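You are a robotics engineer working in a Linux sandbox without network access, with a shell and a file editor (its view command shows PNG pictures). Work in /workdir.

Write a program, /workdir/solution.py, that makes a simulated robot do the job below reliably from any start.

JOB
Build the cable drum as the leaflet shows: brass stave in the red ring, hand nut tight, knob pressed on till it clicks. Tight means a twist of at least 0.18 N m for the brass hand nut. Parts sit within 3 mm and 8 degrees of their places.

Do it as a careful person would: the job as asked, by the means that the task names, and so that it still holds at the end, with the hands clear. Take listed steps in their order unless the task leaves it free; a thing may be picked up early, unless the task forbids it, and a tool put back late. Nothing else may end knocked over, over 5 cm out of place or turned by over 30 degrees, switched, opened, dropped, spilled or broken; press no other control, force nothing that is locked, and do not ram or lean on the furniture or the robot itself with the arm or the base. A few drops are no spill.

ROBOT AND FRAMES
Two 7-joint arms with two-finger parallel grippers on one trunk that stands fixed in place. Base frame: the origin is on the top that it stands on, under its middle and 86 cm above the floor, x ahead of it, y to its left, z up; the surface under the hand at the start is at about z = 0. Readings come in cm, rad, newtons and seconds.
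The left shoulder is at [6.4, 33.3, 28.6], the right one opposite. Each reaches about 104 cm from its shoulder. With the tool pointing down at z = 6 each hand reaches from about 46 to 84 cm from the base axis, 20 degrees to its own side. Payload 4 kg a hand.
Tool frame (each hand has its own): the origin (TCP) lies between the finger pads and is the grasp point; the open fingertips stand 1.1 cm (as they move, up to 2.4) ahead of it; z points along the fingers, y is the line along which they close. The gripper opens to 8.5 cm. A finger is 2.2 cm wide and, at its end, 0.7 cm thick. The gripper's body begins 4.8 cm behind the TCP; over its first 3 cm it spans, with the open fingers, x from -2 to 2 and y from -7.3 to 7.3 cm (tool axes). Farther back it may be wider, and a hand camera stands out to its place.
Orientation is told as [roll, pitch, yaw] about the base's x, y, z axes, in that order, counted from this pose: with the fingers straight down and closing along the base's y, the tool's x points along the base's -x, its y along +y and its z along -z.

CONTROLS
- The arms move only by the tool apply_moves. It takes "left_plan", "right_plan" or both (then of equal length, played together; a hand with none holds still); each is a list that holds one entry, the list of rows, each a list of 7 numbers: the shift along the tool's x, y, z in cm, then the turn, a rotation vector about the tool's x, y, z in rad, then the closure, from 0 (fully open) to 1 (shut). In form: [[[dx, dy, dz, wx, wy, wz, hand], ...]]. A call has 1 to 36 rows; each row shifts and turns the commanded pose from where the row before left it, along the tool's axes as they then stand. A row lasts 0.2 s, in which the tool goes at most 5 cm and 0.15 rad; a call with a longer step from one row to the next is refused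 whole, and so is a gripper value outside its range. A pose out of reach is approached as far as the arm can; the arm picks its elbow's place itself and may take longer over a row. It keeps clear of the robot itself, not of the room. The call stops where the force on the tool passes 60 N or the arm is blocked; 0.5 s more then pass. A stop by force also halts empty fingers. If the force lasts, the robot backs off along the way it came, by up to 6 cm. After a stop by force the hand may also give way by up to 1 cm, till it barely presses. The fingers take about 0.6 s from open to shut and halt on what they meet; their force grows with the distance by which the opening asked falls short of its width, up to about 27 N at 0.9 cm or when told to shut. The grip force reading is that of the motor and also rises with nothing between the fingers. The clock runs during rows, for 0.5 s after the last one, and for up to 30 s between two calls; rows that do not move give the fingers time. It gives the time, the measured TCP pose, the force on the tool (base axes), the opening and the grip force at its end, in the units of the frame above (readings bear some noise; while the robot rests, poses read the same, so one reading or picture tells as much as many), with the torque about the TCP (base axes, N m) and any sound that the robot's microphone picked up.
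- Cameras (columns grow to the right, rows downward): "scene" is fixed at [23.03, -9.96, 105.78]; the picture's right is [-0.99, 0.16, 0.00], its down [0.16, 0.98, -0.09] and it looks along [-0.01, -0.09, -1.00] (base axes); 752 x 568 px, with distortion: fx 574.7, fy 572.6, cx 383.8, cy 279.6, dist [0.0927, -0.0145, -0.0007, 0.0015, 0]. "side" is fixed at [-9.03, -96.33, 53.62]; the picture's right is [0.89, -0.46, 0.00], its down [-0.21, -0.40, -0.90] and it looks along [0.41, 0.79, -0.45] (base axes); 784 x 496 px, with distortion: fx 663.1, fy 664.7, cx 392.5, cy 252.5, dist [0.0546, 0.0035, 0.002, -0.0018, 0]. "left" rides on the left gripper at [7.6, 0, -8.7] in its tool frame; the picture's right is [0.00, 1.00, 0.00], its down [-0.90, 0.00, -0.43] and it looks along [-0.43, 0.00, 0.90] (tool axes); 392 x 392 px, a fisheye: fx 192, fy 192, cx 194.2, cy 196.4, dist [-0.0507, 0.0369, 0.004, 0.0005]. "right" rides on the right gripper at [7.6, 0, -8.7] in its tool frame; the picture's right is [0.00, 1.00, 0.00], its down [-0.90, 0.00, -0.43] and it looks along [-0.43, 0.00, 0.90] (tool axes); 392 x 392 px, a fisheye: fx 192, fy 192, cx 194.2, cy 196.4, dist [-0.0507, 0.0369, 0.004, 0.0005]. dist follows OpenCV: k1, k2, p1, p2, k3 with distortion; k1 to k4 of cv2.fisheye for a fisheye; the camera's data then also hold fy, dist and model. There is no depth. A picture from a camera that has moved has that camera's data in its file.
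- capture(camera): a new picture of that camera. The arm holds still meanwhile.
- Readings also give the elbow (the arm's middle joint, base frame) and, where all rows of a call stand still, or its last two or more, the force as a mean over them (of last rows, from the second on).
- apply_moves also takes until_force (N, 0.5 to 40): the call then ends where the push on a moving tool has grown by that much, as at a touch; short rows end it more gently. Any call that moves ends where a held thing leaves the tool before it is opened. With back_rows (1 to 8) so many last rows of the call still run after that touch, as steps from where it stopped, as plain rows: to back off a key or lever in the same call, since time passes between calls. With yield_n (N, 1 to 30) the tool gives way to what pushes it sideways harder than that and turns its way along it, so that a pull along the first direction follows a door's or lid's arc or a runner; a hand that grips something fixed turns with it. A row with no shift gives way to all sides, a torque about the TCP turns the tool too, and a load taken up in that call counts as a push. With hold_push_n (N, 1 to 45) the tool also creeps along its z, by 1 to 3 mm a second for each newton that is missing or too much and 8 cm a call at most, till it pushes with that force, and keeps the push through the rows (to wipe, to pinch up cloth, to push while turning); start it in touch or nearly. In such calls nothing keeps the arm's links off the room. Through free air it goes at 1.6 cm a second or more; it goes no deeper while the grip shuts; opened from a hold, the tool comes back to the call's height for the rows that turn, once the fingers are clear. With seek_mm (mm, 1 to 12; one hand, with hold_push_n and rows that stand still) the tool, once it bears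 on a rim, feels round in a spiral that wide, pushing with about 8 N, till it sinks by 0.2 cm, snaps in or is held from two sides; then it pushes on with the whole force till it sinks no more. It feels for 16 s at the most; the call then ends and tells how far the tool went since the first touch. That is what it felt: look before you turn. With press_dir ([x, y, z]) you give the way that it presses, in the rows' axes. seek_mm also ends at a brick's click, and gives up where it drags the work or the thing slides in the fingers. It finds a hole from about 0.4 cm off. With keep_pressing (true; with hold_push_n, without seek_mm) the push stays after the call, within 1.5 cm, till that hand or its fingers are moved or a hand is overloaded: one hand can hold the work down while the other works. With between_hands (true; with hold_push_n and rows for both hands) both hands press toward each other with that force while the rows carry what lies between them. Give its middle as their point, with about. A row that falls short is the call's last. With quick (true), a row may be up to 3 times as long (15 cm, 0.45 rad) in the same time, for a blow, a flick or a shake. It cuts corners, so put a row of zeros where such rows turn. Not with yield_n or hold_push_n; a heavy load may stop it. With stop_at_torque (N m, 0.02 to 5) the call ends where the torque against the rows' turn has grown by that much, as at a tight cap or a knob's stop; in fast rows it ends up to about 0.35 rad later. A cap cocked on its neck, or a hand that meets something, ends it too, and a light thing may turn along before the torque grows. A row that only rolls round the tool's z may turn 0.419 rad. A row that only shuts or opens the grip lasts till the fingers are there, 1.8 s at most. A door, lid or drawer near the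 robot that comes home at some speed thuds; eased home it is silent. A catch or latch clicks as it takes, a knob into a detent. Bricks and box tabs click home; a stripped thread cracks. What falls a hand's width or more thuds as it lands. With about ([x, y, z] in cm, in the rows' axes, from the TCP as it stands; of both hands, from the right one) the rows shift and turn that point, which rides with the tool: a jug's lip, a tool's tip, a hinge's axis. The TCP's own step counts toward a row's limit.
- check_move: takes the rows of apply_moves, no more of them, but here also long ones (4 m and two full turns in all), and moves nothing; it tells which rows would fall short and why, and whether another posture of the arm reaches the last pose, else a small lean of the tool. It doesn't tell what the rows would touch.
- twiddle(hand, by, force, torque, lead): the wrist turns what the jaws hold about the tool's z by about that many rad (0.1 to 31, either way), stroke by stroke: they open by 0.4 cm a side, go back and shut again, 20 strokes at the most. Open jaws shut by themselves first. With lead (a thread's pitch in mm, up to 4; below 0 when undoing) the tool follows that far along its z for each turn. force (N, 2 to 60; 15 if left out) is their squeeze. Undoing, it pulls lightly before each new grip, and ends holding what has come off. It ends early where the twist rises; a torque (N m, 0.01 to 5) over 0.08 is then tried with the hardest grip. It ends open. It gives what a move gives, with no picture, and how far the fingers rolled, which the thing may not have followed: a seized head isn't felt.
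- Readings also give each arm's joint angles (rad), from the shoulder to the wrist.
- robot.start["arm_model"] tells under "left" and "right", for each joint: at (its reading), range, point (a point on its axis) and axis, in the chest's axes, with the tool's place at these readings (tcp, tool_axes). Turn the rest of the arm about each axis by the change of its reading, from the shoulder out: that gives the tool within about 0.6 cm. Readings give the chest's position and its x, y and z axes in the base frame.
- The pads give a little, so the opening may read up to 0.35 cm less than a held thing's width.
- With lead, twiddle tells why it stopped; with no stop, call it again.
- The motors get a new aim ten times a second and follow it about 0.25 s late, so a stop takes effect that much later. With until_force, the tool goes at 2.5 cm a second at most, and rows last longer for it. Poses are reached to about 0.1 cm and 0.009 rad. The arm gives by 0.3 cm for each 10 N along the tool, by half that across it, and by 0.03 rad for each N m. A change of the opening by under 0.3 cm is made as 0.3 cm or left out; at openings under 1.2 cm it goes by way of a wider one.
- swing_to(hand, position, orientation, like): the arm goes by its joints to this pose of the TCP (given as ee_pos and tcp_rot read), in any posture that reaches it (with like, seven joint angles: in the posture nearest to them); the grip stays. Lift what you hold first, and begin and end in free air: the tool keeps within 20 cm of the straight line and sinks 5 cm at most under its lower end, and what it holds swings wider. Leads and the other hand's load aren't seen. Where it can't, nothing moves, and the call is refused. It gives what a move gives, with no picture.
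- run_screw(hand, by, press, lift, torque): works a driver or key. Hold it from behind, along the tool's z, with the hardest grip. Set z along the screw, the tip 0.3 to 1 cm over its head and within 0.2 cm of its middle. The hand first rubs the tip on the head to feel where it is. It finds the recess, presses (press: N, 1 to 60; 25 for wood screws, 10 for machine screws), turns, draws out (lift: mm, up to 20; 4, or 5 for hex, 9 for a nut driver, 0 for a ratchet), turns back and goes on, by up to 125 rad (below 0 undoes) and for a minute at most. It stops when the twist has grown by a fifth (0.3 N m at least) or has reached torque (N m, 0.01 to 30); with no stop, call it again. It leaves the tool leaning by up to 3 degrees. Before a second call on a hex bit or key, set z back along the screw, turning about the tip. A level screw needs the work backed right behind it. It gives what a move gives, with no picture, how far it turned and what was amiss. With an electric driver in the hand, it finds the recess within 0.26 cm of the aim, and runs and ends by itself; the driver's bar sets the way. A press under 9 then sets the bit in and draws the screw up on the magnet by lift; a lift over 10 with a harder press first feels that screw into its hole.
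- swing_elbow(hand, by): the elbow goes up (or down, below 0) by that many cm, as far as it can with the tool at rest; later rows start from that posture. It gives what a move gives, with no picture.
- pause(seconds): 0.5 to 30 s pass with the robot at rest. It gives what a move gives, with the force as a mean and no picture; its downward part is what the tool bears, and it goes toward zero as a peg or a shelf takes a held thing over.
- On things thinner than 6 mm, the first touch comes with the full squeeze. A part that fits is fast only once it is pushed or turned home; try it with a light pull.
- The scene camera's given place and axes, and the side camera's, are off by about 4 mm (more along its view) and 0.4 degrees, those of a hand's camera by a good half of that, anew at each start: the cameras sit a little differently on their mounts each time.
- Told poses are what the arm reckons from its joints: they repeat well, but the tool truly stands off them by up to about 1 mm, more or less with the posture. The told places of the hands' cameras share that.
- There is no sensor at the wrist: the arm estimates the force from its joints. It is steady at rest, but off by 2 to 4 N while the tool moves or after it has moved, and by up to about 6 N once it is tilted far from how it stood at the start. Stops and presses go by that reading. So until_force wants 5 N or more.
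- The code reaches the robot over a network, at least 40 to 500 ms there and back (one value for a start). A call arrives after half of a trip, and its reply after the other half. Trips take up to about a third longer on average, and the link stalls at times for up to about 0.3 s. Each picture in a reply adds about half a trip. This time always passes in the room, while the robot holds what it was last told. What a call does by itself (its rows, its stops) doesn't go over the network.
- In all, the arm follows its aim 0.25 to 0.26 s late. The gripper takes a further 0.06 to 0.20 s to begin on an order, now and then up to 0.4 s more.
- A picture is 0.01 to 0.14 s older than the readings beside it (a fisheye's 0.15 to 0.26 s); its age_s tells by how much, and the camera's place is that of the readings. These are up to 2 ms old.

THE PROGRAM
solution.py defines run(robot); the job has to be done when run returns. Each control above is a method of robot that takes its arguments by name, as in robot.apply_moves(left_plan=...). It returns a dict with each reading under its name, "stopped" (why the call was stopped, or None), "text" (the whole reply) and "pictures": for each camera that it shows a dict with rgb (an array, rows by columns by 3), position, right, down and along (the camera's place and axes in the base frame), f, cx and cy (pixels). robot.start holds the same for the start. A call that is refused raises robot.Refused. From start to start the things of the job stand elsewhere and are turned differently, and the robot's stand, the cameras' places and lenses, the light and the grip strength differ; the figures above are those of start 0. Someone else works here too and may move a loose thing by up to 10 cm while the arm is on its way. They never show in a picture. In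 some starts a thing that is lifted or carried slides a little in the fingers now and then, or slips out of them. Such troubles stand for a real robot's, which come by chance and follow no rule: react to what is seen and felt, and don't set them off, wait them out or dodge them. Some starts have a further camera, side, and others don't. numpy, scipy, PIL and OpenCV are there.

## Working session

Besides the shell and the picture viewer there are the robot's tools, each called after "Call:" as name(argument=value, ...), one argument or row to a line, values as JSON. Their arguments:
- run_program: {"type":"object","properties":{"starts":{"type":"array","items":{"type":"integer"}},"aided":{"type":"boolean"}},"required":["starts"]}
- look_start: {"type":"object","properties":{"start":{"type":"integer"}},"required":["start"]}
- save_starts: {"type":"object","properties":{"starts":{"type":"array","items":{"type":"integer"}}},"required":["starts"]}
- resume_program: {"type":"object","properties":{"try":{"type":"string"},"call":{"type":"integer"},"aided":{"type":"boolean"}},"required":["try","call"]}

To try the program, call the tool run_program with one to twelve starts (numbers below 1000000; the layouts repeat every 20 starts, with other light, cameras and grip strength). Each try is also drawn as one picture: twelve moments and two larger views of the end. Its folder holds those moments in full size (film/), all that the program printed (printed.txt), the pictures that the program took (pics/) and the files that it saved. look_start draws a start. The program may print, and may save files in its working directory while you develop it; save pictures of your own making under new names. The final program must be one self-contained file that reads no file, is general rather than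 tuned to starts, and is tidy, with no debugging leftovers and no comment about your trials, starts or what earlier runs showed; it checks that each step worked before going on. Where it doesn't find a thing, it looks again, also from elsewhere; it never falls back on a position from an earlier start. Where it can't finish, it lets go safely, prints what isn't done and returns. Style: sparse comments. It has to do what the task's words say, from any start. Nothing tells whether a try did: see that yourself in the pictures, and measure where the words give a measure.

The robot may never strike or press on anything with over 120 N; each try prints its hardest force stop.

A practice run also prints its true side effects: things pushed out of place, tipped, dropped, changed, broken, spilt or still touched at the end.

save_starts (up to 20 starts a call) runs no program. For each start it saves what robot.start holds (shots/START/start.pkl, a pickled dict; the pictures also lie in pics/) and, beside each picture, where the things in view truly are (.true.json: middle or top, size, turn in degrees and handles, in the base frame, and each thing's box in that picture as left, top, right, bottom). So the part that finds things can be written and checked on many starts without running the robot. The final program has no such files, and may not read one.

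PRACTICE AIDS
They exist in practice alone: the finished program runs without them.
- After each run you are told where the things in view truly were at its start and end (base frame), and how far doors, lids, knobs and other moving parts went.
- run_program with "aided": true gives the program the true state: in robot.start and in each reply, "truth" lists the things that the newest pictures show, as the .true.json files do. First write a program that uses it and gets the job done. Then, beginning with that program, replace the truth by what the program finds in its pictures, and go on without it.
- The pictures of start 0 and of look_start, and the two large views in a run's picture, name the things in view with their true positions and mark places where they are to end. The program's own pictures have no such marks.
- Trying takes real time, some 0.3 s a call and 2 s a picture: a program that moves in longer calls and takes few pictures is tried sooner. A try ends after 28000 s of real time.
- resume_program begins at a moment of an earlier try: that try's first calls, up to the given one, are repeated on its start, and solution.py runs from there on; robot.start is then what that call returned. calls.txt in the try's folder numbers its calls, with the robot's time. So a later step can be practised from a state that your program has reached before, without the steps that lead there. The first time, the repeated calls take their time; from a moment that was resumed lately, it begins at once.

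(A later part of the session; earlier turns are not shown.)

```bash
cd /workdir && cat src/50_arm.py src/60_hand.py
```

```text
# ---------------------------------------------------------------- arms

def tip_depth(gap):
    """How far the fingertips stand ahead of the TCP at this opening."""
    return np.sqrt(5.75 ** 2 - (gap / 2 - 0.57) ** 2) - 3.31


def block(x0, x1, y0, y1, z0, z1, radius, pitch):
    """Balls (x, y, z, radius) that fill a box."""
    lines = [np.linspace(a + 0.75 * radius, b - 0.75 * radius, max(2, int(np.ceil((b - a - 1.5 * radius) / pitch)) + 1))
             for a, b in ((x0, x1), (y0, y1), (z0, z1))]
    return np.array([(*centre, radius) for centre in itertools.product(*lines)])


def strut(start, end, radius, offset):
    return np.array([(x, y, z, radius) for y, z in np.linspace(start, end, 5) for x in (-offset, offset)])


def finger(gap):
    tip, y = tip_depth(gap), gap / 2
    bend = (5.6 + 0.15 * gap, -6.8 - 0.25 * gap)
    return [block(-1.1, 1.1, y, y + 0.7, tip - 0.6, tip, 0.12, 0.7),
            block(-1.1, 1.1, y, y + 1.3, tip - 3.75, tip - 0.65, 0.2, 1.0),
            block(-1.4, 1.4, y, y + 2.7, tip - 5.6, tip - 3.9, 0.6, 1.9),
            strut((1.6, -8.0), (y + 0.8, tip - 4.5), 0.7, 1.3),
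            strut((y + 2.2, tip - 4.9), bend, 0.9, 0.8), strut((3.1, -9.3), bend, 0.9, 0.8)]


PALM = block(-2, 2, -4.2, 4.2, -9.7, -4.8, 0.6, 1.3)
PALM = PALM[(np.abs(PALM[:, 0]) > 1.5) | (PALM[:, 2] > -5.5)]
WRIST = np.vstack([
    np.column_stack([polar(2.85, around(12)), np.full((12, 2), (-10.5, 1.0))]),
    block(-5.7, -3.3, -2, 2, -12.8, -8.1, 1.0, 1.7), block(4, 8.5, -4.7, 4.7, -20.5, -15.5, 2.2, 3.1),
    [(0, 0, -13.5, 4.0), (0, 0, -17.5, 4.4), (0, 0, -21.5, 4.6), (0, 0, -26, 5.0), (8.3, 0, -10.2, 2.2),
     (5.2, 0, -12, 1.6)]])


@lru_cache(maxsize=None)
def jaw_pieces(gap):
    one = finger(gap)
    return one + [piece * (1, -1, 1, 1) for piece in one] + [PALM]


def hand_balls(gap, load=None):
    """The gripper at this opening and what it holds, in the tool frame."""
    balls = jaw_pieces(round(float(gap), 1)) + [WRIST]
    if load:
        points = np.vstack([cloud[::len(cloud) // 40 + 1] for cloud in (load.body.hull, load.body.skin[0])])
        points = carry(load.pose, points)
        balls = balls + [np.column_stack([points, np.zeros(len(points))])]
    return np.vstack(balls)


def placed(poses, balls):
    """The centres of the balls at each of the poses."""
    return balls[:, :3] @ np.swapaxes(poses[..., :3, :3], -1, -2) + poses[..., None, :3, 3]


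def hand_clearance(things, poses, balls, limit=3.0, floor=0.0):
    return clearance(things, placed(poses, balls), balls[:, 3], limit, floor)


def sweep_balls(*gaps):
    """The gripper at these openings, with a margin that grows from the fingertips to the wrist."""
    balls = np.vstack([piece for gap in gaps for piece in jaw_pieces(round(gap, 1))[:-1]] + [PALM, WRIST])
    balls[:, 3] += np.clip(-0.08 * balls[:, 2], 0, 0.9)
    return balls


LIMB_SHARES = np.array([(1 - s, s, 0) for s in np.linspace(0.4, 1, 5)] + [(0, 1 - s, s) for s in np.linspace(0.2, 1, 5)])
LIMB_RADII = np.array([5.5, 5.5, 5.5, 6, 7, 6, 5.2, 5, 5.3, 6])


class Arm:
    """Kinematics of one arm. Its methods take stacks of postures."""

    def __init__(self, model, chest):
        self.axes = unit(np.array(model['axis']) @ chest[:3, :3].T)
        self.points = carry(chest, np.array(model['point']))
        self.home = np.array(model['at'])
        self.low, self.high = np.array(model['range']).T
        self.home_tool = chest @ frame(model['tcp'], turn(turn_vector(np.array(model['tool_axes']).T)))
        self.skews = np.cross(np.eye(3), self.axes[:, None])
        self.shoulder = self.points[1]
        self.signs = np.where(np.arange(7) % 2, 1, -np.sign(self.axes[0, 2]))

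    def links(self, q):
        angle = (q - self.home)[..., None, None]
        rots = np.eye(3) + np.sin(angle) * self.skews + (1 - np.cos(angle)) * (self.skews @ self.skews)
        links = np.zeros(q.shape + (4, 4))
        links[..., :3, :3], links[..., 3, 3] = rots, 1
        links[..., :3, 3] = self.points - (rots @ self.points[..., None])[..., 0]
        for i in range(1, 7):
            links[..., i, :, :] = links[..., i - 1, :, :] @ links[..., i, :, :]
        return links

    def joints(self, links):
        rots = links[..., :3, :3]
        return (rots @ self.points[..., None])[..., 0] + links[..., :3, 3], (rots @ self.axes[..., None])[..., 0]

    def tool(self, q):
        return self.links(q)[..., 6, :, :] @ self.home_tool

    def jacobian(self, q):
        links = self.links(q)
        tool = links[..., 6, :, :] @ self.home_tool
        points, axes = self.joints(links)
        linear = np.cross(axes, tool[..., None, :3, 3] - points) / 50
        return tool, np.swapaxes(np.concatenate([linear, axes], -1), -1, -2)

    def solve(self, goals, q, rounds=14):
        """Postures for the goals, reached from q by the least motion, and how far each falls short."""
        q = np.array(q, float)
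        for _ in range(rounds):
            tool, jacobian = self.jacobian(q)
            error = np.hstack([(goals[:, :3, 3] - tool[:, :3, 3]) / 50,
                               turn_vector(goals[:, :3, :3] @ np.swapaxes(tool[:, :3, :3], 1, 2))])
            across = np.swapaxes(jacobian, 1, 2)
            step = (across @ np.linalg.solve(jacobian @ across + 1e-4 * np.eye(6), error[..., None]))[..., 0]
            q += step / np.maximum(1, np.abs(step).max(1, keepdims=True) / 0.6)
        return q, np.linalg.norm(error, axis=1) * 50

    def postures(self, goals):
        """For each goal, postures with the elbow up and to either side. Those that miss it are NaN."""
        wrists = goals[:, :3, 3] - 31 * goals[:, :3, 2] - self.shoulder
        bearing = np.arctan2(wrists[:, 1], wrists[:, 0])
        seeds = np.array([(0.7 * side, 0.6, 0.8 * side, 1.9, -0.8 * side, 0.7, 0) for side in (0, -1, 1)])
        seeds = seeds * self.signs + np.eye(7)[0] * bearing[:, None, None] * self.axes[0, 2]
        goals = np.repeat(goals, seeds.shape[1], 0)
        q = seeds.reshape(-1, 7)
        across = np.swapaxes(self.tool(q)[:, :3, :3], 1, 2) @ goals[:, :3, :3]
        roll = np.arctan2(across[:, 1, 0] - across[:, 0, 1], across[:, 0, 0] + across[:, 1, 1])
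        q[:, 6] += roll * np.sign(self.axes[6] @ self.home_tool[:3, 2])
        q, miss = self.solve(goals, q)
        q = wrap(q)
        q[(miss > 0.02) | (self.room_to_turn(q) < 0.06)] = np.nan
        return q.reshape(seeds.shape)

    def trace(self, q, poses):
        """The postures that the controller passes when it leads the tool from q through the poses."""
        path = [q]
        for pose in poses:
            q, miss = self.solve(pose[None], path[-1][None], 3)
            if miss[0] > 0.1 or np.abs(q[0] - path[-1]).max() > 0.5:
                return None
            path.append(q[0])
        path = np.array(path)
        return path if self.room_to_turn(path[1:]).min() > 0.04 else None

    def limbs(self, q):
        """Centres of balls along the upper arm and forearm."""
        points = self.joints(self.links(q))[0]
        return LIMB_SHARES @ points[..., 1::2, :]

    def clearance(self, things, q, balls, limit=3.0):
        centres = np.concatenate([placed(self.tool(q), balls), self.limbs(q)], -2)
        return clearance(things, centres, np.r_[balls[:, 3], LIMB_RADII], limit)

    def room_to_turn(self, q):
        return np.minimum(q - self.low, self.high - q).min(-1)

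    def strain(self, q):
        """A cost that grows near the joints' limits and near postures in which the tool loses a direction."""
        agility = np.linalg.svd(self.jacobian(q)[1], compute_uv=False)[..., -1]
        return 6 * np.maximum(0.3 - self.room_to_turn(q), 0) + 15 * np.maximum(0.15 - agility, 0)

    def route(self, things, start, goal, balls):
        """Postures between which the joints can swing straight, from start to goal, clear of the things."""
        ends = self.clearance(things, np.array([start, goal]), balls)

        def free(q):
            left = np.abs(q[:, None] - (start, goal)).max(2)
            return self.clearance(things, q, balls) > np.minimum((ends - 0.3 + 4 * left).min(1), 1.8)

        def open_leg(a, b):
            q = np.linspace(a, b, int(np.abs(b - a).max() / 0.025) + 3)
            tcp = self.tool(q)[:, :3, 3]
            bow = np.linalg.norm(tcp - np.linspace(tcp[0], tcp[-1], len(q)), axis=1).max()
            return bow < 15 and tcp[:, 2].min() > min(tcp[0, 2], tcp[-1, 2]) - 3.5 and free(q[::4]).all() and free(q).all()

        if open_leg(start, goal):
            return [goal]
        random = np.random.default_rng(0)
        for spread in (0.0, 0.25, 0.5):
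            shares = np.clip(random.uniform(-0.2, 1.2, (150, 1)), 0, 1)
            vias = start + (goal - start) * shares + random.normal(0, spread, (150, 7))
            lifted = self.tool(vias)
            lifted[:, :3, 3] += random.uniform(0, 1, (150, 1)) * (random.normal(0, 5, (150, 3)) + 20 * EZ)
            vias = self.solve(lifted, vias, 6)[0]
            nodes = np.vstack([start, goal, vias[(self.room_to_turn(vias) > 0.1) & free(vias)]])
            steps = np.abs(nodes[:, None] - nodes)
            costs, checked = steps.max(2) + 0.2 * steps.sum(2) + 0.3, set()
            for _ in range(150):
                before = dijkstra(costs, indices=0, return_predecessors=True)[1]
                if before[1] < 0:
                    break
                path = [1]
                while path[0]:
                    path.insert(0, before[path[0]])
                for leg in zip(path, path[1:]):
                    if leg not in checked and not open_leg(*nodes[list(leg)]):
                        costs[leg] = 0
                        break
                    checked.add(leg)
                else:
                    return list(nodes[path[1:]])
        raise Trouble('no clear way for the arm')


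# ---------------------------------------------------------------- the robot

OPEN = 8.52
HAND_CAMERA = frame((7.58, 0, -8.73), Rotation.from_euler('xyz', (-0.4437, 0, np.pi / 2)).as_matrix())
TRUNK = [rod((0, 0, 0), (0, 0, 5), 4.9), rod((0, 0, 5), (0, 0, 9), 3.5), rod((-1.2, 0, 11), (-30, 0, 130), 2.4),
         Thing(Body('bracket', [box(-12.5, 6.6, -3.1, 3.1, 8.5, 13)]), np.eye(4))]


def stages(start, end, pace=1.0, roll=0.13):
    """Poses along the straight way from start to end, at most pace cm and roll rad apart."""
    distance, angle = apart(start, end)
    count = int(max(distance / pace, angle / roll)) + 1
    return [between(start, end, (i + 1) / count) for i in range(count)]


class Link:
    """The robot with its latest readings."""

    def __init__(self, robot):
        self.robot, self.readings = robot, robot.start

    def call(self, control, **arguments):
        try:
            self.readings = getattr(self.robot, control)(**arguments)
        except self.robot.Refused as refusal:
            raise Trouble(f'{control} was refused: {refusal}') from refusal
        return self.readings['stopped']


class Hand:
    """One arm with its gripper and camera. load is what it holds, placed in the tool frame."""

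    def __init__(self, link, side):
        self.link, self.side = link, side
        start = link.readings
        chest = frame(start['chest position'], np.array(start['chest axes']).T)
        self.arm = Arm(start['arm_model'][side], chest)
        self.mount = Mount(HAND_CAMERA)
        self.closure, self.load, self.settled = 0.0, None, True
        foot = self.arm.points[0] * (1, 1, 0)
        self.column = [rod(foot, foot + 22 * EZ, 5.0), rod(foot + 22 * EZ, foot + 34 * EZ, 7.0)]

    def reading(self, name):
        return np.array(self.link.readings[f'{self.side}_{name}'], float)

    @property
    def pose(self):
        return frame(self.reading('ee_pos'), Rotation.from_euler('xyz', self.reading('tcp_rot')).as_matrix() @ TOOL_DOWN)

    @property
    def posture(self):
        return self.reading('joint angles')

    @property
    def gap(self):
        return float(self.reading('finger_gap'))

    @property
    def balls(self):
        return hand_balls(self.gap, self.load)

    def as_obstacle(self):
        shoulder, elbow, wrist = self.arm.joints(self.arm.links(self.posture))[0][1::2]
        ends = ((shoulder, elbow, 7), (elbow, wrist, 6.5), (wrist, carry(self.pose, -3 * EZ), 9.5))
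        return self.column + [rod(a - 6 * unit(b - a), b + 6 * unit(b - a), radius, 2.0) for a, b, radius in ends]

    def as_blockers(self, jaws_only):
        pieces = jaw_pieces(round(self.gap, 1)) + ([] if jaws_only else [WRIST])
        limbs = np.column_stack([self.arm.limbs(self.posture), LIMB_RADII])
        return ([np.column_stack([placed(self.pose, piece), piece[:, 3]]) for piece in pieces]
                + ([] if jaws_only else [limbs[:5], limbs[4:]]))

    def follow(self, poses, **options):
        """Leads the tool through the poses, one a row. Gives the reason if it was stopped."""
        self.settled = False
        for first in range(0, len(poses), 34):
            rows, last = [], self.pose
            for pose in poses[first:first + 34]:
                step = inverse(last) @ pose
                rows.append([*map(float, step[:3, 3]), *map(float, turn_vector(step[:3, :3])), self.closure])
                last = pose
            stopped = self.link.call('apply_moves', **{f'{self.side}_plan': [rows]}, **options)
            if stopped:
                return stopped
        return None

    def glide(self, *goals, pace=3.0, **options):
        ways = [stages(a, b, pace) for a, b in zip([self.pose, *goals], goals)]
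        return self.follow(sum(ways, []), **options)

    def open_to(self, gap):
        self.closure = float(np.clip(1 - gap / OPEN, 0, 1))
        return self.follow([self.pose])

    def swing(self, posture, pose):
        self.settled = False
        return self.link.call('swing_to', hand=self.side, position=pose[:3, 3].tolist(), like=posture.tolist(),
                              orientation=Rotation.from_matrix(pose[:3, :3] @ TOOL_DOWN).as_euler('xyz').tolist())

    def traced(self, things, posture, poses, balls, room):
        """The posture at the end of a glide through the poses, if that keeps room from the things."""
        path = self.arm.trace(posture, poses)
        return path[-1] if path is not None and self.arm.clearance(things, path[1:], balls).min() > room else None

    def travel(self, things, posture):
        """Goes to the posture by a clear way: along straight lines where the arm can, else by its joints."""
        for via in self.arm.route(things, self.posture, posture, self.balls):
            pose = self.arm.tool(via)
            room = min(1.8, self.arm.clearance(things, np.array([self.posture, via]), self.balls).min() - 0.2)
            end = self.traced(things, self.posture, stages(self.pose, pose, 1.5, 0.07), self.balls, room)
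            if end is not None and np.abs(end - via).max() < 0.25:
                stopped = self.glide(pose, pace=4.0)
            else:
                stopped = self.swing(via, pose)
            if stopped:
                raise Trouble(f'the arm was stopped on its way: {stopped}')

    def options(self, things, goals, costs, balls, room, start=None):
        """(cost, goal's index, posture) for the goals that can be reached with room to spare, the cheapest first."""
        goals, costs = np.asarray(goals), np.asarray(costs, float)
        index = np.flatnonzero(hand_clearance(things, goals, balls, room + 0.1) > room)
        if not len(index):
            return []
        postures = self.arm.postures(goals[index])
        row, column = np.nonzero(~np.isnan(postures[..., 0]))
        index, postures = index[row], postures[row, column]
        gaps = clearance(things, self.arm.limbs(postures), LIMB_RADII, 6.0)
        steps = np.abs(postures - (self.posture if start is None else start))
        costs = (costs[index] + self.arm.strain(postures) + 0.1 * (6 - gaps) + 0.25 * steps.max(1) + 0.05 * steps.sum(1)
                 + 0.4 * np.abs(postures[:, 2]))
        return [(costs[i], index[i], postures[i]) for i in np.argsort(costs) if gaps[i] > 1.5]

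    def viewpoints(self, target, distance):
        """Tool poses from which the camera has the target well in view, and how far each leans."""
        leans = [np.zeros(3)] + list(with_z(polar(0.4, around(6)), 0))
        rots = np.array([turn(lean) @ turn(EZ * yaw) @ TOOL_DOWN for lean in leans for yaw in around(12)])
        reach = self.mount.pose[:3, 3] + distance * unit(np.array((-0.15, 0, 1)))
        return np.array([frame(target - rot @ reach, rot) for rot in rots]), np.arccos(-rots[:, 2, 2].clip(-1, 1))
```

```bash
cd /workdir && cat src/70_bench.py src/80_grip.py w/e4.py w/rec.py w/build.py
```

```text
# ---------------------------------------------------------------- the bench

UNSEEN = Thing(Body('what may stand on the bench', [box(-60, 120, -110, 110, 0, 8.5)]), np.eye(4))


class Bench:
    """The robot's two hands, what is known of the things around them, and the pictures that tell it."""

    def __init__(self, robot):
        self.link = Link(robot)
        self.hands = [Hand(self.link, side) for side in HANDS]
        self.hand = self.hands[0]
        self.room, self.trays, self.loose, self.shots = [], [], [], []
        self.base = self.leaflet = None

    def other(self, hand):
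        return self.hands[hand is self.hands[0]]

    def obstacles(self, hand=None):
        hand = hand or self.hand
        return TRUNK + hand.column + self.other(hand).as_obstacle() + self.room + self.trays + self.loose + [self.base]

    def shot(self, camera, picture):
        blockers = [piece for hand in self.hands for piece in hand.as_blockers(hand.side == camera)]
        if camera not in HANDS:
            return Shot(picture, Mount(camera_pose(picture)), blockers=blockers)
        hand = self.hands[HANDS.index(camera)]
        return Shot(picture, hand.mount, hand.pose, blockers)

    def look(self, camera=None):
        if not all(hand.settled for hand in self.hands):
            self.link.call('pause', seconds=0.5)
            for hand in self.hands:
                hand.settled = True
        camera = camera or self.hand.side
        return self.shot(camera, self.link.robot.capture(camera=camera)['pictures'][camera])

    def go_to_first(self, hand, postures):
        for posture in postures[:5]:
            try:
                return hand.travel(self.obstacles(hand) + [UNSEEN], posture)
            except Trouble:
                continue
        raise Trouble(f'the {hand.side} arm finds no way to where it should be')

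    def look_at(self, target, distance, unlike=()):
        """A picture of the target from above, with the camera turned otherwise than in the shots unlike."""
        views = [self.hand.viewpoints(target, distance * scale) for scale in (1, 1.25)]
        goals = np.concatenate([poses for poses, _ in views])
        costs = np.concatenate([2 * leans + 0.8 * i for i, (_, leans) in enumerate(views)])
        for shot in unlike:
            costs += 3 * np.maximum(goals[:, :3, 0] @ shot.carrier[:3, 0] + 0.2, 0)
        options = self.hand.options(self.obstacles() + [UNSEEN], goals, costs, self.hand.balls, 2.0)
        self.go_to_first(self.hand, [posture for _, _, posture in options])
        return self.look()

    def survey_spots(self):
        """Points on either side of the base, along the wall, where the parts are laid out."""
        x, y, _ = local(self.leaflet, self.base.pose[:3, 3])
        return carry(self.leaflet, np.array([(-12, y + 20, 1), (-24, y + 19, 1), (-25, y - 14, 1), (-25, y - 30, 1),
                                             (-12, y - 28, 1), (-12, y - 14, 1)]))

    def park(self, hand):
        """Takes a hand out of the way of the other."""
        worker = self.other(hand)
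        postures = worker.arm.postures(np.array([frame(spot + EZ * z, turn(EZ * yaw) @ TOOL_DOWN) for z in (5, 20)
                                                 for spot in self.survey_spots() for yaw in (0, 2)])).reshape(-1, 7)
        postures = postures[~np.isnan(postures[:, 0])]
        swept = np.vstack([worker.arm.limbs(postures).reshape(-1, 3), worker.arm.tool(postures)[:, :3, 3]])
        arm, start = hand.arm, hand.posture
        folded = np.random.default_rng(0).uniform((-2.5, -1.0, -0.6, 1.6, 0, 0.4, 0), (2.5, 0.5, 0.6, 2.25, 0, 1.6, 0), (1500, 7))
        folded[:, 6] = np.clip(start[6], -2.5, 2.5)
        tools, limbs = arm.tool(folded)[:, :3, 3], arm.limbs(folded)
        gaps = cKDTree(swept).query(np.concatenate([limbs, tools[:, None]], 1))[0].min(1)
        fine = (arm.clearance(self.obstacles(hand) + [UNSEEN], folded, hand.balls, 5.0) > 3.5) & (tools[:, 2] > 28) & (limbs[:, -1, 2] < 66)
        costs = (0.25 * np.maximum(35 - gaps, 0) + 0.1 * np.maximum(local(self.leaflet, tools)[:, 0] + 10, 0)
                 + np.abs(folded - start).max(1))
        self.go_to_first(hand, folded[fine][np.argsort(costs[fine])])

    def set_room(self, leaflet):
        self.leaflet = leaflet
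        self.room = [Thing(SHEET, leaflet @ SHEET_LEAN, 0.6)] + [Thing(body, leaflet) for body in KEEP_OUT]

    def get_bearings(self):
        pictures = self.link.readings['pictures']
        shots = [self.shot(camera, pictures[camera]) for camera in pictures]
        self.base = find_base(shots)
        self.set_room(find_leaflet(shots, self.base.middle))
        self.hand = min(self.hands, key=lambda hand: np.linalg.norm(hand.arm.shoulder - self.base.middle))
        self.park(self.other(self.hand))
        self.shots = [self.look_at(spot, 22) for spot in self.survey_spots()[:2]]
        near = []
        for _ in range(3):
            near.append(self.look_at(self.base.pose[:3, 3] + EZ, 24, near))
        self.shots += near + [self.look_at(spot, 22) for spot in self.survey_spots()[2:]]
        self.base = fit(BASE, find_base(self.shots).pose, self.shots, FLAT, (4, 4, 3, 3, 2, 1.5, 1.5, 1.2), mount=self.hand.mount)


# ---------------------------------------------------------------- the steps and their grips

TURNS = 24
SPINS = np.array([spin(angle) for angle in around(TURNS)])
CRUISE = 10.5


class Step:
    """A part, its seat in the drum, and the band of it that is pinched.

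    mouth: the height at which it meets its guide. folds: in how many ways it fits about its axis.
    lean: how far the fingers best slant to that axis.
    """

    def __init__(self, body, seat, width, band, lean, mouth=BASE.height, folds=TURNS, two_ended=False):
        self.body, self.seat, self.width, self.band, self.lean = body, frame(seat), width, band, lean
        self.mouth, self.folds, self.two_ended = mouth, folds, two_ended
        self.hover = max(mouth + 3, CRUISE) - seat[2]

    def alike(self, pose):
        """The poses that the part may be taken to have."""
        return [pose] + [pose @ frame(2 * self.body.middle, turn(np.pi * EX))] * self.two_ended

    @cached_property
    def grips(self):
        """(cost, opening, the tool's poses on the part at each turn about it), the best first."""
        low, high = self.band
        tip, line, grips = tip_depth(self.width), np.linspace(low, high, 21)[:, None] * EZ, []
        heights = np.linspace(low, high, 7)[3:6] if high - low > 2 else [(low + high) / 2]
        places = (0.0, 1.5) if self.body is CRANK else (0.0,)
        itself, balls = [Thing(self.body, np.eye(4))], hand_balls(self.width + 0.5)
        for lean, height, across, depth, place in itertools.product(
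                np.radians(np.arange(-105, 106, 15)), heights, (0, -0.5, 0.5), (0.05, 0.2, 0.35, 0.55, 0.8, 1.2), places):
            tool = frame(EZ * height, TOOL_DOWN @ turn(EY * lean)) @ frame((across, 0, depth - tip))
            x, _, z = local(tool, line).T
            inside = np.minimum(1.1 - np.abs(x), tip - z)
            held = np.mean(inside > 0) * (high - low) / min(high - low, 2.0)
            poses = frame(EX * place) @ SPINS[::TURNS // 2 if self.body is CRANK else 1] @ tool
            if held > 0.4 and inside.max() > min(0.3, (high - low) / 2) and hand_clearance(itself, poses, balls, floor=-99).min() > 0.12:
                cost = (2.5 * (1 - min(held, 1)) + 1.5 * max(0.8 - inside.max(), 0) + 1.5 * abs(lean - self.lean)
                        + 0.3 * abs(across) + 0.1 * (high - height) + 0.1 * place)
                grips += [(cost, self.width + 1.8, poses), (cost + 0.7, self.width + 0.8, poses)]
        return sorted(grips, key=lambda grip: grip[0])


STEPS = (
    [Step(SLEEVE, (0, 0, 1.2), 2.6, (0, 5), 0.6, two_ended=True)]
    + [Step(SILVER_STAVE if i else BRASS_STAVE, (*HOLES[i], 0.3), 1.4, (0.9, 5.9), 0.0, mouth=1.2, two_ended=True)
       for i in (1, 2, 3, 4, 5, 0)]
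    + [Step(FLANGE, (0, 0, 6.2), 3.4, (0.7, 2.2), 0.5, folds=6),
       Step(BEARING, (0, 0, 8.4), 3.5, (0, 1), 0.25, two_ended=True),
       Step(COLLAR, (0, 0, 9.4), 2.6, (0, 1.4), 0.25, two_ended=True),
       Step(SPROCKET, (0, 0, 10.8), 3.0, (0.5, 1.3), 0.25, folds=6),
       Step(CRANK, (0, 0, 12.1), 2.7, (0, 1), 0.25, folds=1),
       Step(WASHER, (0, 0, 13.1), 2.6, (0, 0.4), 0.25, two_ended=True),
       Step(NUT, (0, 0, 13.5), 3.2, (0.6, 1.6), 0.0),
       Step(KNOB, (CRANK_THROW, 0, 13.1), 3.0, (1.8, 2.4), 0.0, mouth=15.0)])


def approach(tools):
    """The ways from these poses up to cruising height along which the fingers stay on either side of a part."""
    closing = tools[..., :3, 1]
    ways = unit(EZ - closing * closing[..., 2:])
    return ways * (CRUISE + 2.4 - tools[..., 2, 3:]) / np.maximum(ways[..., 2:], 0.7)


def reachings(hand, things, goals, ways, gaps, start=None):
    """(cost, goal's index, posture at the way's end) for the goals that the hand can go to straight along their ways."""
    balls, index = sweep_balls(*gaps), np.arange(len(goals))
    for share in (0, 0.1, 0.25, 0.45, 0.7):
        index = index[hand_clearance(things, shifted(goals[index], ways[index] * share), balls, 0.2) > 0.1]
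        if not len(index):
            return []
    beside = [thing for thing in things if thing.body not in (SMALL_TRAY, STAVE_TRAY)]
    crowding = 1.5 * (1 - hand_clearance(beside, goals[index], balls, 1.0, floor=-99))
    options = hand.options(things, shifted(goals[index], ways[index]), crowding, balls, 0.5, start)
    if not options:
        return []
    costs, chosen, hovers = map(np.array, zip(*options))
    index, q, fine = index[chosen], hovers, True
    for share in (0.75, 0.5, 0.25, 0):
        before, (q, miss) = q, hand.arm.solve(shifted(goals[index], ways[index] * share), q, 4)
        fine &= (miss < 0.05) & (hand.arm.room_to_turn(q) > 0.08) & (np.abs(q - before).max(1) < 0.5)
    fine &= clearance(things, hand.arm.limbs(q), LIMB_RADII) > 1.0
    costs += hand.arm.strain(q)
    return [(costs[i], index[i], hovers[i]) for i in np.argsort(costs) if fine[i]]


def plan_grips(hand, things, step, pose, seat):
    """(cost, the part's pose, the tool's pose on it, opening, posture above it) for ways to take it to its seat."""
    plans, rise = [], EZ * step.hover
    for cost, opening, grips in step.grips:
        if plans and cost + 2.0 > min(plan[0] for plan in plans):
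            break
        seatings = None
        for taken in step.alike(pose):
            tools = taken @ grips
            picks = reachings(hand, things, tools, approach(tools), (opening, step.width))
            if picks and seatings is None:
                seatings = reachings(hand, things, seat @ grips, np.tile(rise, (len(grips), 1)),
                                     (step.width + 0.8, step.width), picks[0][2])
            for pick_cost, i, above in picks[:12]:
                onward = [c + 0.15 * np.abs(q - above).max() for c, k, q in seatings if (k - i) % (TURNS // step.folds) == 0]
                if onward:
                    plans.append((cost + pick_cost + min(onward), taken, grips[i], opening, above))
    return sorted(plans, key=lambda plan: plan[0])
NAMES={'flanged drum shaft':BASE,'brass stave':BRASS_STAVE,'silver stave':SILVER_STAVE,'long sleeve':SLEEVE,'top flange':FLANGE,'red ball bearing':BEARING,'blue collar':COLLAR,'drum sprocket':SPROCKET,'orange crank arm':CRANK,'thick washer':WASHER,'brass hand nut':NUT,'black crank knob':KNOB}
np.set_printoptions(precision=2,suppress=True,linewidth=200)
def flatpose(t):
    b=NAMES[t['name']]; return frame(t['centre'])@spin(np.radians(t['yaw']))@frame(-b.middle)
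def run(robot):
    R=Recorder(robot); R.marks=[]
    try: job(R)
    finally:
        R.save(); _pickle.dump(R.marks,open('marks.pkl','wb'))
def job(R):
    T={}
    b=Bench(R); b.get_bearings(); h=b.hand
    for o in [R.start]+[l[2] for l in R.log]:
        for t in (o.get('truth') or []) if isinstance(o,dict) else []: T[(t['name'],tuple(np.round(np.array(t['centre'])/2)))]=t
    b.loose=[Thing(NAMES[t['name']],flatpose(t)) for t in T.values() if NAMES[t['name']] is not BASE]
    print(len(b.loose))
    for t in b.loose:
        if t.body is WASHER: b.trays.append(Thing(SMALL_TRAY,raised(t.pose,-t.pose[2,3])))
        if t.body is BRASS_STAVE: b.trays.append(Thing(STAVE_TRAY,raised(t.pose,-t.pose[2,3])))
    def mark(tag,*things): R.marks.append((tag,len(R.log)-1,h.mount.pose.copy(),[(t.body.name,t.pose) for t in things]))
    def F(): return h.reading('wrist_force').round(0)
    for st in STEPS:
        part=[t for t in b.loose if t.body is st.body][0]
        others=[t for t in b.obstacles() if t is not part]
        P=plan_grips(h,others,st,part.pose,b.base.pose@st.seat)
        if not P: print(st.body.name,'no plan'); continue
        c,taken,g,op,q=P[0]
        h.open_to(op); b.go_to_first(h,[q]); b.loose.remove(part)
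        way=unit(approach(taken@g))
        h.glide(shifted(taken@g,way*3.5)); s=b.look()
        f=fit(st.body,taken,[s],np.array([3,3,.01,1e-4,1e-4,.1]),(3,2,1.5,1.5),others=b.trays+b.loose); mark('pick',f)
        d=f.pose[:3,3]-taken[:3,3]; goal=f.pose@g
        h.glide(shifted(goal,way*1.5)); stop=h.glide(goal,pace=.5,until_force=8)
        e=h.pose[:3,3]-goal[:3,3]; h.open_to(0)
        print(st.body.name,len(R.log),'lean %.0f'%np.degrees(np.arcsin(g[2,0])),'d',d,'sup %.2f'%f.support,'e',e,stop,'gap',h.gap,F())
        rel=inverse(h.pose)@f.pose; rel[1,3]-=carry(rel,EZ*np.mean(st.band))[1]; h.load=Thing(st.body,rel)
        h.glide(raised(h.pose,CRUISE-f.pose[2,3]),pace=1.5)
        tools=b.base.pose@st.seat@SPINS[::TURNS//st.folds]@inverse(rel)
        S=reachings(h,b.obstacles(),tools,np.tile(EZ*st.hover,(len(tools),1)),(st.width+.8,st.width))
        if not S: print('no seating'); return
        _,k,q=S[0]; b.go_to_first(h,[q]); seat=st.seat@SPINS[k*(TURNS//st.folds)]
        for height in (2.0,0.7):
            h.glide(raised(b.base.pose@seat@inverse(h.load.pose),st.mouth+height-seat[2,3]),pace=1.5); s=b.look()
            held=h.pose@h.load.pose; y=h.pose[:3,1]; axes=np.column_stack([np.cross(y,held[:3,2]),y,held[:3,2]])
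            f=fit(st.body,held,[s],np.array([.3,.3,.05,.005,.02,.1]),(3,2,1.5,1.5),others=[b.base],axes=axes)
            bb=fit(b.base.body,b.base.pose,[s],FLAT,(3,2,1.5,1.5),others=[f]); mark('place',f,bb)
            print('   held',(f.pose[:3,3]-held[:3,3])@axes,'tilt %.1f'%np.degrees(tilt(f.pose)),'%.2f'%f.support,'base',(bb.pose-b.base.pose)[:2,3],'%.1f %.2f'%(np.degrees(wrap(heading(bb.pose)-heading(b.base.pose))),bb.support))
            h.load=Thing(st.body,inverse(h.pose)@f.pose); b.base=bb
        goal=b.base.pose@seat@inverse(h.load.pose)
        def off(): return (h.pose@h.load.pose)[:3,3]-(b.base.pose@seat)[:3,3]
        h.glide(raised(goal,st.mouth+.3-seat[2,3]),pace=.2); o=off()
        stop=h.glide(raised(goal,-.3),pace=.5,until_force=7)
        print('   from',o,'to',off(),stop and stop[:40],F())
        if off()[2]>.25 and st.body not in (NUT,KNOB):
            stop=h.follow([h.pose]*8,hold_push_n=10,seek_mm=4,press_dir=(-h.pose[2,:3]).tolist())
            print('   seek',off(),stop,F()); print(R.log[-1][2]['text'][-300:])
            if off()[2]>.25:
                stop=h.glide(raised(h.pose,-off()[2]-.3),pace=.5,until_force=7); print('   on',off(),stop and stop[:40],F())
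        b.look(); mark('seated',Thing(st.body,h.pose@h.load.pose),b.base)
        if st.body is NUT:
            for i in range(3):
                stop=b.link.call('twiddle',hand=h.side,by=31,force=15,torque=.3,lead=1.25); print('   twiddle',off(),R.log[-1][2]['text'][:600])
                if stop: break
        if st.body is KNOB:
            stop=h.glide(raised(h.pose,-3),pace=.3,until_force=35); print('   press',off(),R.log[-1][2]['text'])
        h.open_to(st.width+.8); h.load=None
        h.glide(raised(h.pose,st.hover),pace=1.5)
        b.base=Thing(b.base.body.joined(st.body,st.seat[:3,3]),b.base.pose); b.look(); mark('done',b.base)
import pickle as _pickle, time as _time
class Recorder:
    def __init__(s,robot):
        s._r=robot; s.start=robot.start; s.Refused=robot.Refused; s.log=[]; s.t0=_time.time(); s.spent=0; s.truth=robot.start.get('truth')
    def __getattr__(s,name):
        def f(**kw):
            t=_time.time()
            try: o=getattr(s._r,name)(**kw)
            except s.Refused as ex:
                s.log.append((name,kw,str(ex))); raise
            s.spent+=_time.time()-t
            if o.get('truth'): s.truth=o['truth']
            s.log.append((name,kw,o)); return o
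        return f
    def save(s):
        _pickle.dump((s.start,s.log),open('rec.pkl','wb'))
        T=[o['time'] for _,_,o in s.log if isinstance(o,dict) and 'time' in o]
        print('calls',len(s.log),'sim',T[-1:] ,'real %.0f robot %.0f'%(_time.time()-s.t0,s.spent),'clock',_time.strftime('%H:%M:%S',_time.gmtime(s.t0)))
import glob,sys
src=''.join(open(f).read() for f in sorted(glob.glob('/workdir/src/*.py')))
open('/workdir/w/sol.py','w').write(src)
if len(sys.argv)>1:
    extra=''.join(open(f).read() for f in sys.argv[1:] if f!='final')
    open('/workdir/solution.py','w').write(src+('\n\n'+extra if extra else ''))
```

```bash
cd /workdir; cat w/t5.py w/mock.py w/load.py w/room.py w/dbg.py w/world.py w/mk.py; ls; ls tries 2>/dev/null | tail -30
```

```text
from world import *
import time,os
from multiprocessing import Pool
R=pickle.load(open('w/found.pkl','rb'))
def job(s):
    S=csurvey(s); T=truth(s); t0=time.time(); L=R[s]['leaflet']; base=Thing(BASE,CAL[s][1]); y=local(L,base.pose[:3,3])[1]
    P=Patch(S,L,(-40,2),(y-43,y+33)); t1=time.time()
    known=[base,Thing(SHEET,L@SHEET_LEAN)]+TRUNK+[rod(A.points[0]*(1,1,0),A.points[0]*(1,1,0)+22*EZ,5.0) for A in arms(start(s)).values()]; res={'leaflet':L}
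    r=find_tray(FULL_RACK,P.spots(AMBER,1.2,3,known)[0][:3],S,known)
    known+=[Thing(STAVE_TRAY,r.pose)]+[Thing(b,r.pose@frame(a)) for b,a in RACK]
    r2=find_tray(FULL_POST,P.spots(STEEL,1.3,3,known)[0][:8],S,known); t=tr(s,'washer')[0]
    line=f"{s}"
    known+=[Thing(SMALL_TRAY,r2.pose),Thing(WASHER,raised(r2.pose,1.8))]; res['trays']=(r.pose,r2.pose); res['washer']=raised(r2.pose,1.8)
    todo=[FLANGE,CRANK,COLLAR,BEARING,NUT,SPROCKET,KNOB,SLEEVE]
    for body in todo:
        f,m=find_part(body,P,known); t=[t for t in T if NAMES[t['name']] is body][0]
        if m<PLAUSIBLE and todo.count(body)<2: todo.append(body); line+=f' ({body.name[:3]}{m*100:.0f})'; continue
        if f is None: line+=f' {body.name[:3]} NONE'; continue
        d=np.linalg.norm(f.middle-t['centre']); tl=np.degrees(tilt(f.pose)); dt=tl-t['tilt']
        if body in TWO_ENDED: dt=min(tl,180-tl)-min(t['tilt'],180-t['tilt'])
        dy=wrap(np.degrees(heading(f.pose))-t['yaw'],360 if body is CRANK else 60) if body in(CRANK,SPROCKET,FLANGE) else 0
        bad=d>.2 or abs(dt)>4 or abs(dy)>3
        line+=f" {body.name[:3]}{m*100:.0f}"+(f"[d{d:.1f} t{tl:.0f}/{t['tilt']} y{dy:.0f}]" if bad else '')
        known.append(f); res[body.name]=f.pose
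    print(line,f'{time.time()-t1:.0f}s',flush=True); return s,res
if __name__=='__main__':
    ss=eval(sys.argv[1]) if len(sys.argv)>1 else range(20)
    with Pool(2) as p: R.update(p.map(job,ss,1))
    pickle.dump(R,open('w/found.pkl','wb'))
from room import *
class Mock:
    """kinematic stand-in"""
    class Refused(Exception): pass
    def __init__(m,s):
        m.start=start(s); m.r=dict(m.start); m.A=arms(m.start); m.t=0; m.n={}
    def put(m,h,q):
        T=m.A[h].tool(q); m.r=dict(m.r); m.r[h+'_joint angles']=q; m.r[h+'_ee_pos']=T[:3,3]; m.r[h+'_tcp_rot']=Rotation.from_matrix(T[:3,:3]@TOOL_DOWN).as_euler('xyz')
    def swing_to(m,hand,position,orientation,like):
        m.t+=np.abs(np.array(like)-m.r[hand+'_joint angles']).max()/.33+1; m.n['swing']=m.n.get('swing',0)+1; m.put(hand,np.array(like)); return m.r
    def apply_moves(m,**kw):
        for h in HANDS:
            for row in kw.get(h+'_plan',[[]])[0]:
                T=toolpose(m.r,h)@frame(row[:3],turn(row[3:6])); q=m.A[h].solve(T[None],np.array(m.r[h+'_joint angles'])[None],4)[0][0]; m.put(h,q); m.t+=.2
                m.r[h+'_finger_gap']=8.52*(1-row[6])
        m.t+=.5; m.n['glide']=m.n.get('glide',0)+1; return m.r
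    def pause(m,seconds): m.t+=seconds; return m.r
    def capture(m,camera): return m.start
if __name__=='__main__':
    import time
    for s in range(20):
        m=Mock(s); b=Bench(m); t=time.time()
        try: b.get_bearings()
        except Trouble as e: print('TROUBLE',e)
        R=inverse(room(s)); print(s,b.hand.side,pstr(R@b.leaflet),'park',(R@b.other(b.hand).pose)[:3,3].round(),b.other(b.hand).posture.round(1),m.n,round(m.t),round(time.time()-t,1),[int(np.degrees(np.pi-tilt(x.carrier))) for x in b.shots],[int(x.eye[2]) for x in b.shots])
from room import *
def rundir(s): return sorted(glob.glob(f'runs/00[678]_start{s}'))[0]
def load(d):
    """shots of a recorded run, with the index of the call"""
    st,log=pickle.load(open(d+'/rec.pkl','rb')); A=arms(st); r=st; M={h:Mount(HAND_CAMERA.copy()) for h in HANDS}; out=[]
    for i,(n,kw,o) in enumerate(log):
        if isinstance(o,str): continue
        if n=='capture':
            c=kw['camera']; p=o['pictures'][c]
            sh=Shot(p,M[c],toolpose(r,c),blockers(A,r,c)) if c in HANDS else Shot(p,Mount(camera_pose(p)),blockers=blockers(A,r,c))
            sh.cam,sh.call,sh.r,sh.pic=c,i,r,p; out.append(sh)
        elif 'time' in o: r=o
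    return st,log,out
def survey(s):
    st,log,S=load(rundir(s)); return [x for x in S if x.cam in HANDS]
def crop(shot,p,size_cm,size=200,gamma=.8):
    uv,sl=shot.slopes(np.array([p],float)); half=size_cm/2*np.linalg.svd(sl[0])[1].mean(); c=uv[0]; s=size/(2*half)
    A=np.array([[s,0,size/2-s*c[0]],[0,s,size/2-s*c[1]]])
    im=cv2.warpAffine(shot.rgb,A,(size,size),flags=cv2.INTER_CUBIC)
    return (255*(im/255)**gamma).astype(np.uint8)
from dbg import *
def start(s): return pickle.load(open(f'shots/{s}/start.pkl','rb'))
def room(s): return np.eye(4) if s%20 in(0,7,11) else inverse(frame([20,-60,0])@spin(np.pi/4))
def shot(s,c):
    st=start(s);p=st['pictures'][c]
    return Shot(p,Mount(inverse(room(s))@camera_pose(p)))
def ray(sh,uv):
    from scipy.optimize import least_squares
    f=lambda a: sh.project(carry(sh.pose,np.r_[a,1.]))-uv
    a=least_squares(f,[0,0]).x
    return sh.eye,unit(sh.pose[:3,:3]@np.r_[a,1])
def tri(obs):
    A=np.zeros((3,3));b=np.zeros(3);R=[ray(shot(s,c),np.array(uv,float)) for s,c,uv in obs]
    for o,d in R: M=np.eye(3)-np.outer(d,d);A+=M;b+=M@o
    p=np.linalg.solve(A,b); return p,[round(np.linalg.norm(np.cross(p-o,d)),2) for o,d in R]
def onz(s,c,uv,z=0):
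    o,d=ray(shot(s,c),np.array(uv,float)); return o+d*(z-o[2])/d[2]
import json,glob
def truth(s):
    T={}
    for f in glob.glob(f'shots/{s%20}/pics/*.true.json'):
        for t in json.load(open(f))['things']: T[(t['name'],tuple(t['centre']))]=t
    return list(T.values())
def arms(st):
    chest=frame(st['chest position'],np.array(st['chest axes']).T)
    return {h:Arm(st['arm_model'][h],chest) for h in HANDS}
def blockers(A,r,cam):
    out=[]
    for h in HANDS:
        T=toolpose(r,h); P=jaw_pieces(round(r[h+'_finger_gap'],1))+([] if cam==h else [WRIST])
        out+=[np.column_stack([placed(T,b),b[:,3]]) for b in P]
        if cam!=h:
            L=np.column_stack([A[h].limbs(np.array(r[h+'_joint angles'])),LIMB_RADII]); out+=[L[:5],L[4:]]
    return out
def start_shots(s):
    st=start(s);A=arms(st)
    return {c:Shot(p,Mount(camera_pose(p)),blockers=blockers(A,st,c)) for c,p in st['pictures'].items()}
import pickle,sys,numpy as np,cv2
from sol import *
from mont import montage
np.set_printoptions(precision=3,suppress=True,linewidth=200)
def toolpose(r,h): return frame(r[h+'_ee_pos'],Rotation.from_euler('xyz',r[h+'_tcp_rot']).as_matrix()@TOOL_DOWN)
CAM0=frame([7.58,0,-8.73],Rotation.from_euler('xyz',[-0.4437,0,np.pi/2]).as_matrix())
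def overlay(shot,items,size=360,pad=1.25,others=(),gamma=.8):
    b,p=items[0]
    uv=shot.project(carry(p,b.hull)); c=(uv.min(0)+uv.max(0))/2; half=max((uv.max(0)-uv.min(0)).max()/2*pad,12)
    s=size/(2*half)
    A=np.array([[s,0,size/2-s*c[0]],[0,s,size/2-s*c[1]]])
    im=cv2.warpAffine(shot.rgb,A,(size,size),flags=cv2.INTER_CUBIC).clip(0,255)
    im=np.ascontiguousarray((255*(im/255)**gamma).astype(np.uint8))
    for b,p in items:
        _,uv,n,_=shot.outline(b,p,others)
        for u in uv@A[:,:2].T+A[:,2]:
            cv2.circle(im,(int(u[0]*16),int(u[1]*16)),14,(0,255,0),-1,cv2.LINE_AA,4)
    return im
def pstr(p): return f"{p[:3,3]} yaw {np.degrees(heading(p)):.1f} tilt {np.degrees(tilt(p)):.1f}"
from orth import *
NAMES={'flanged drum shaft':BASE,'brass stave':BRASS_STAVE,'silver stave':SILVER_STAVE,'long sleeve':SLEEVE,'top flange':FLANGE,'red ball bearing':BEARING,'blue collar':COLLAR,'drum sprocket':SPROCKET,'orange crank arm':CRANK,'thick washer':WASHER,'brass hand nut':NUT,'black crank knob':KNOB}
def flatpose(t):
    b=NAMES[t['name']]; return frame(t['centre'])@spin(np.radians(t['yaw']))@frame(-b.middle)
from world import *
BODY={b.name:b for b in NAMES.values()}
def marks(d):
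    st,log,S=load(d); M=pickle.load(open(d+'/marks.pkl','rb')); by={s.call:s for s in S}
    return st,log,by,M
pics
runs
shots
solution.py
src
start0
w
```

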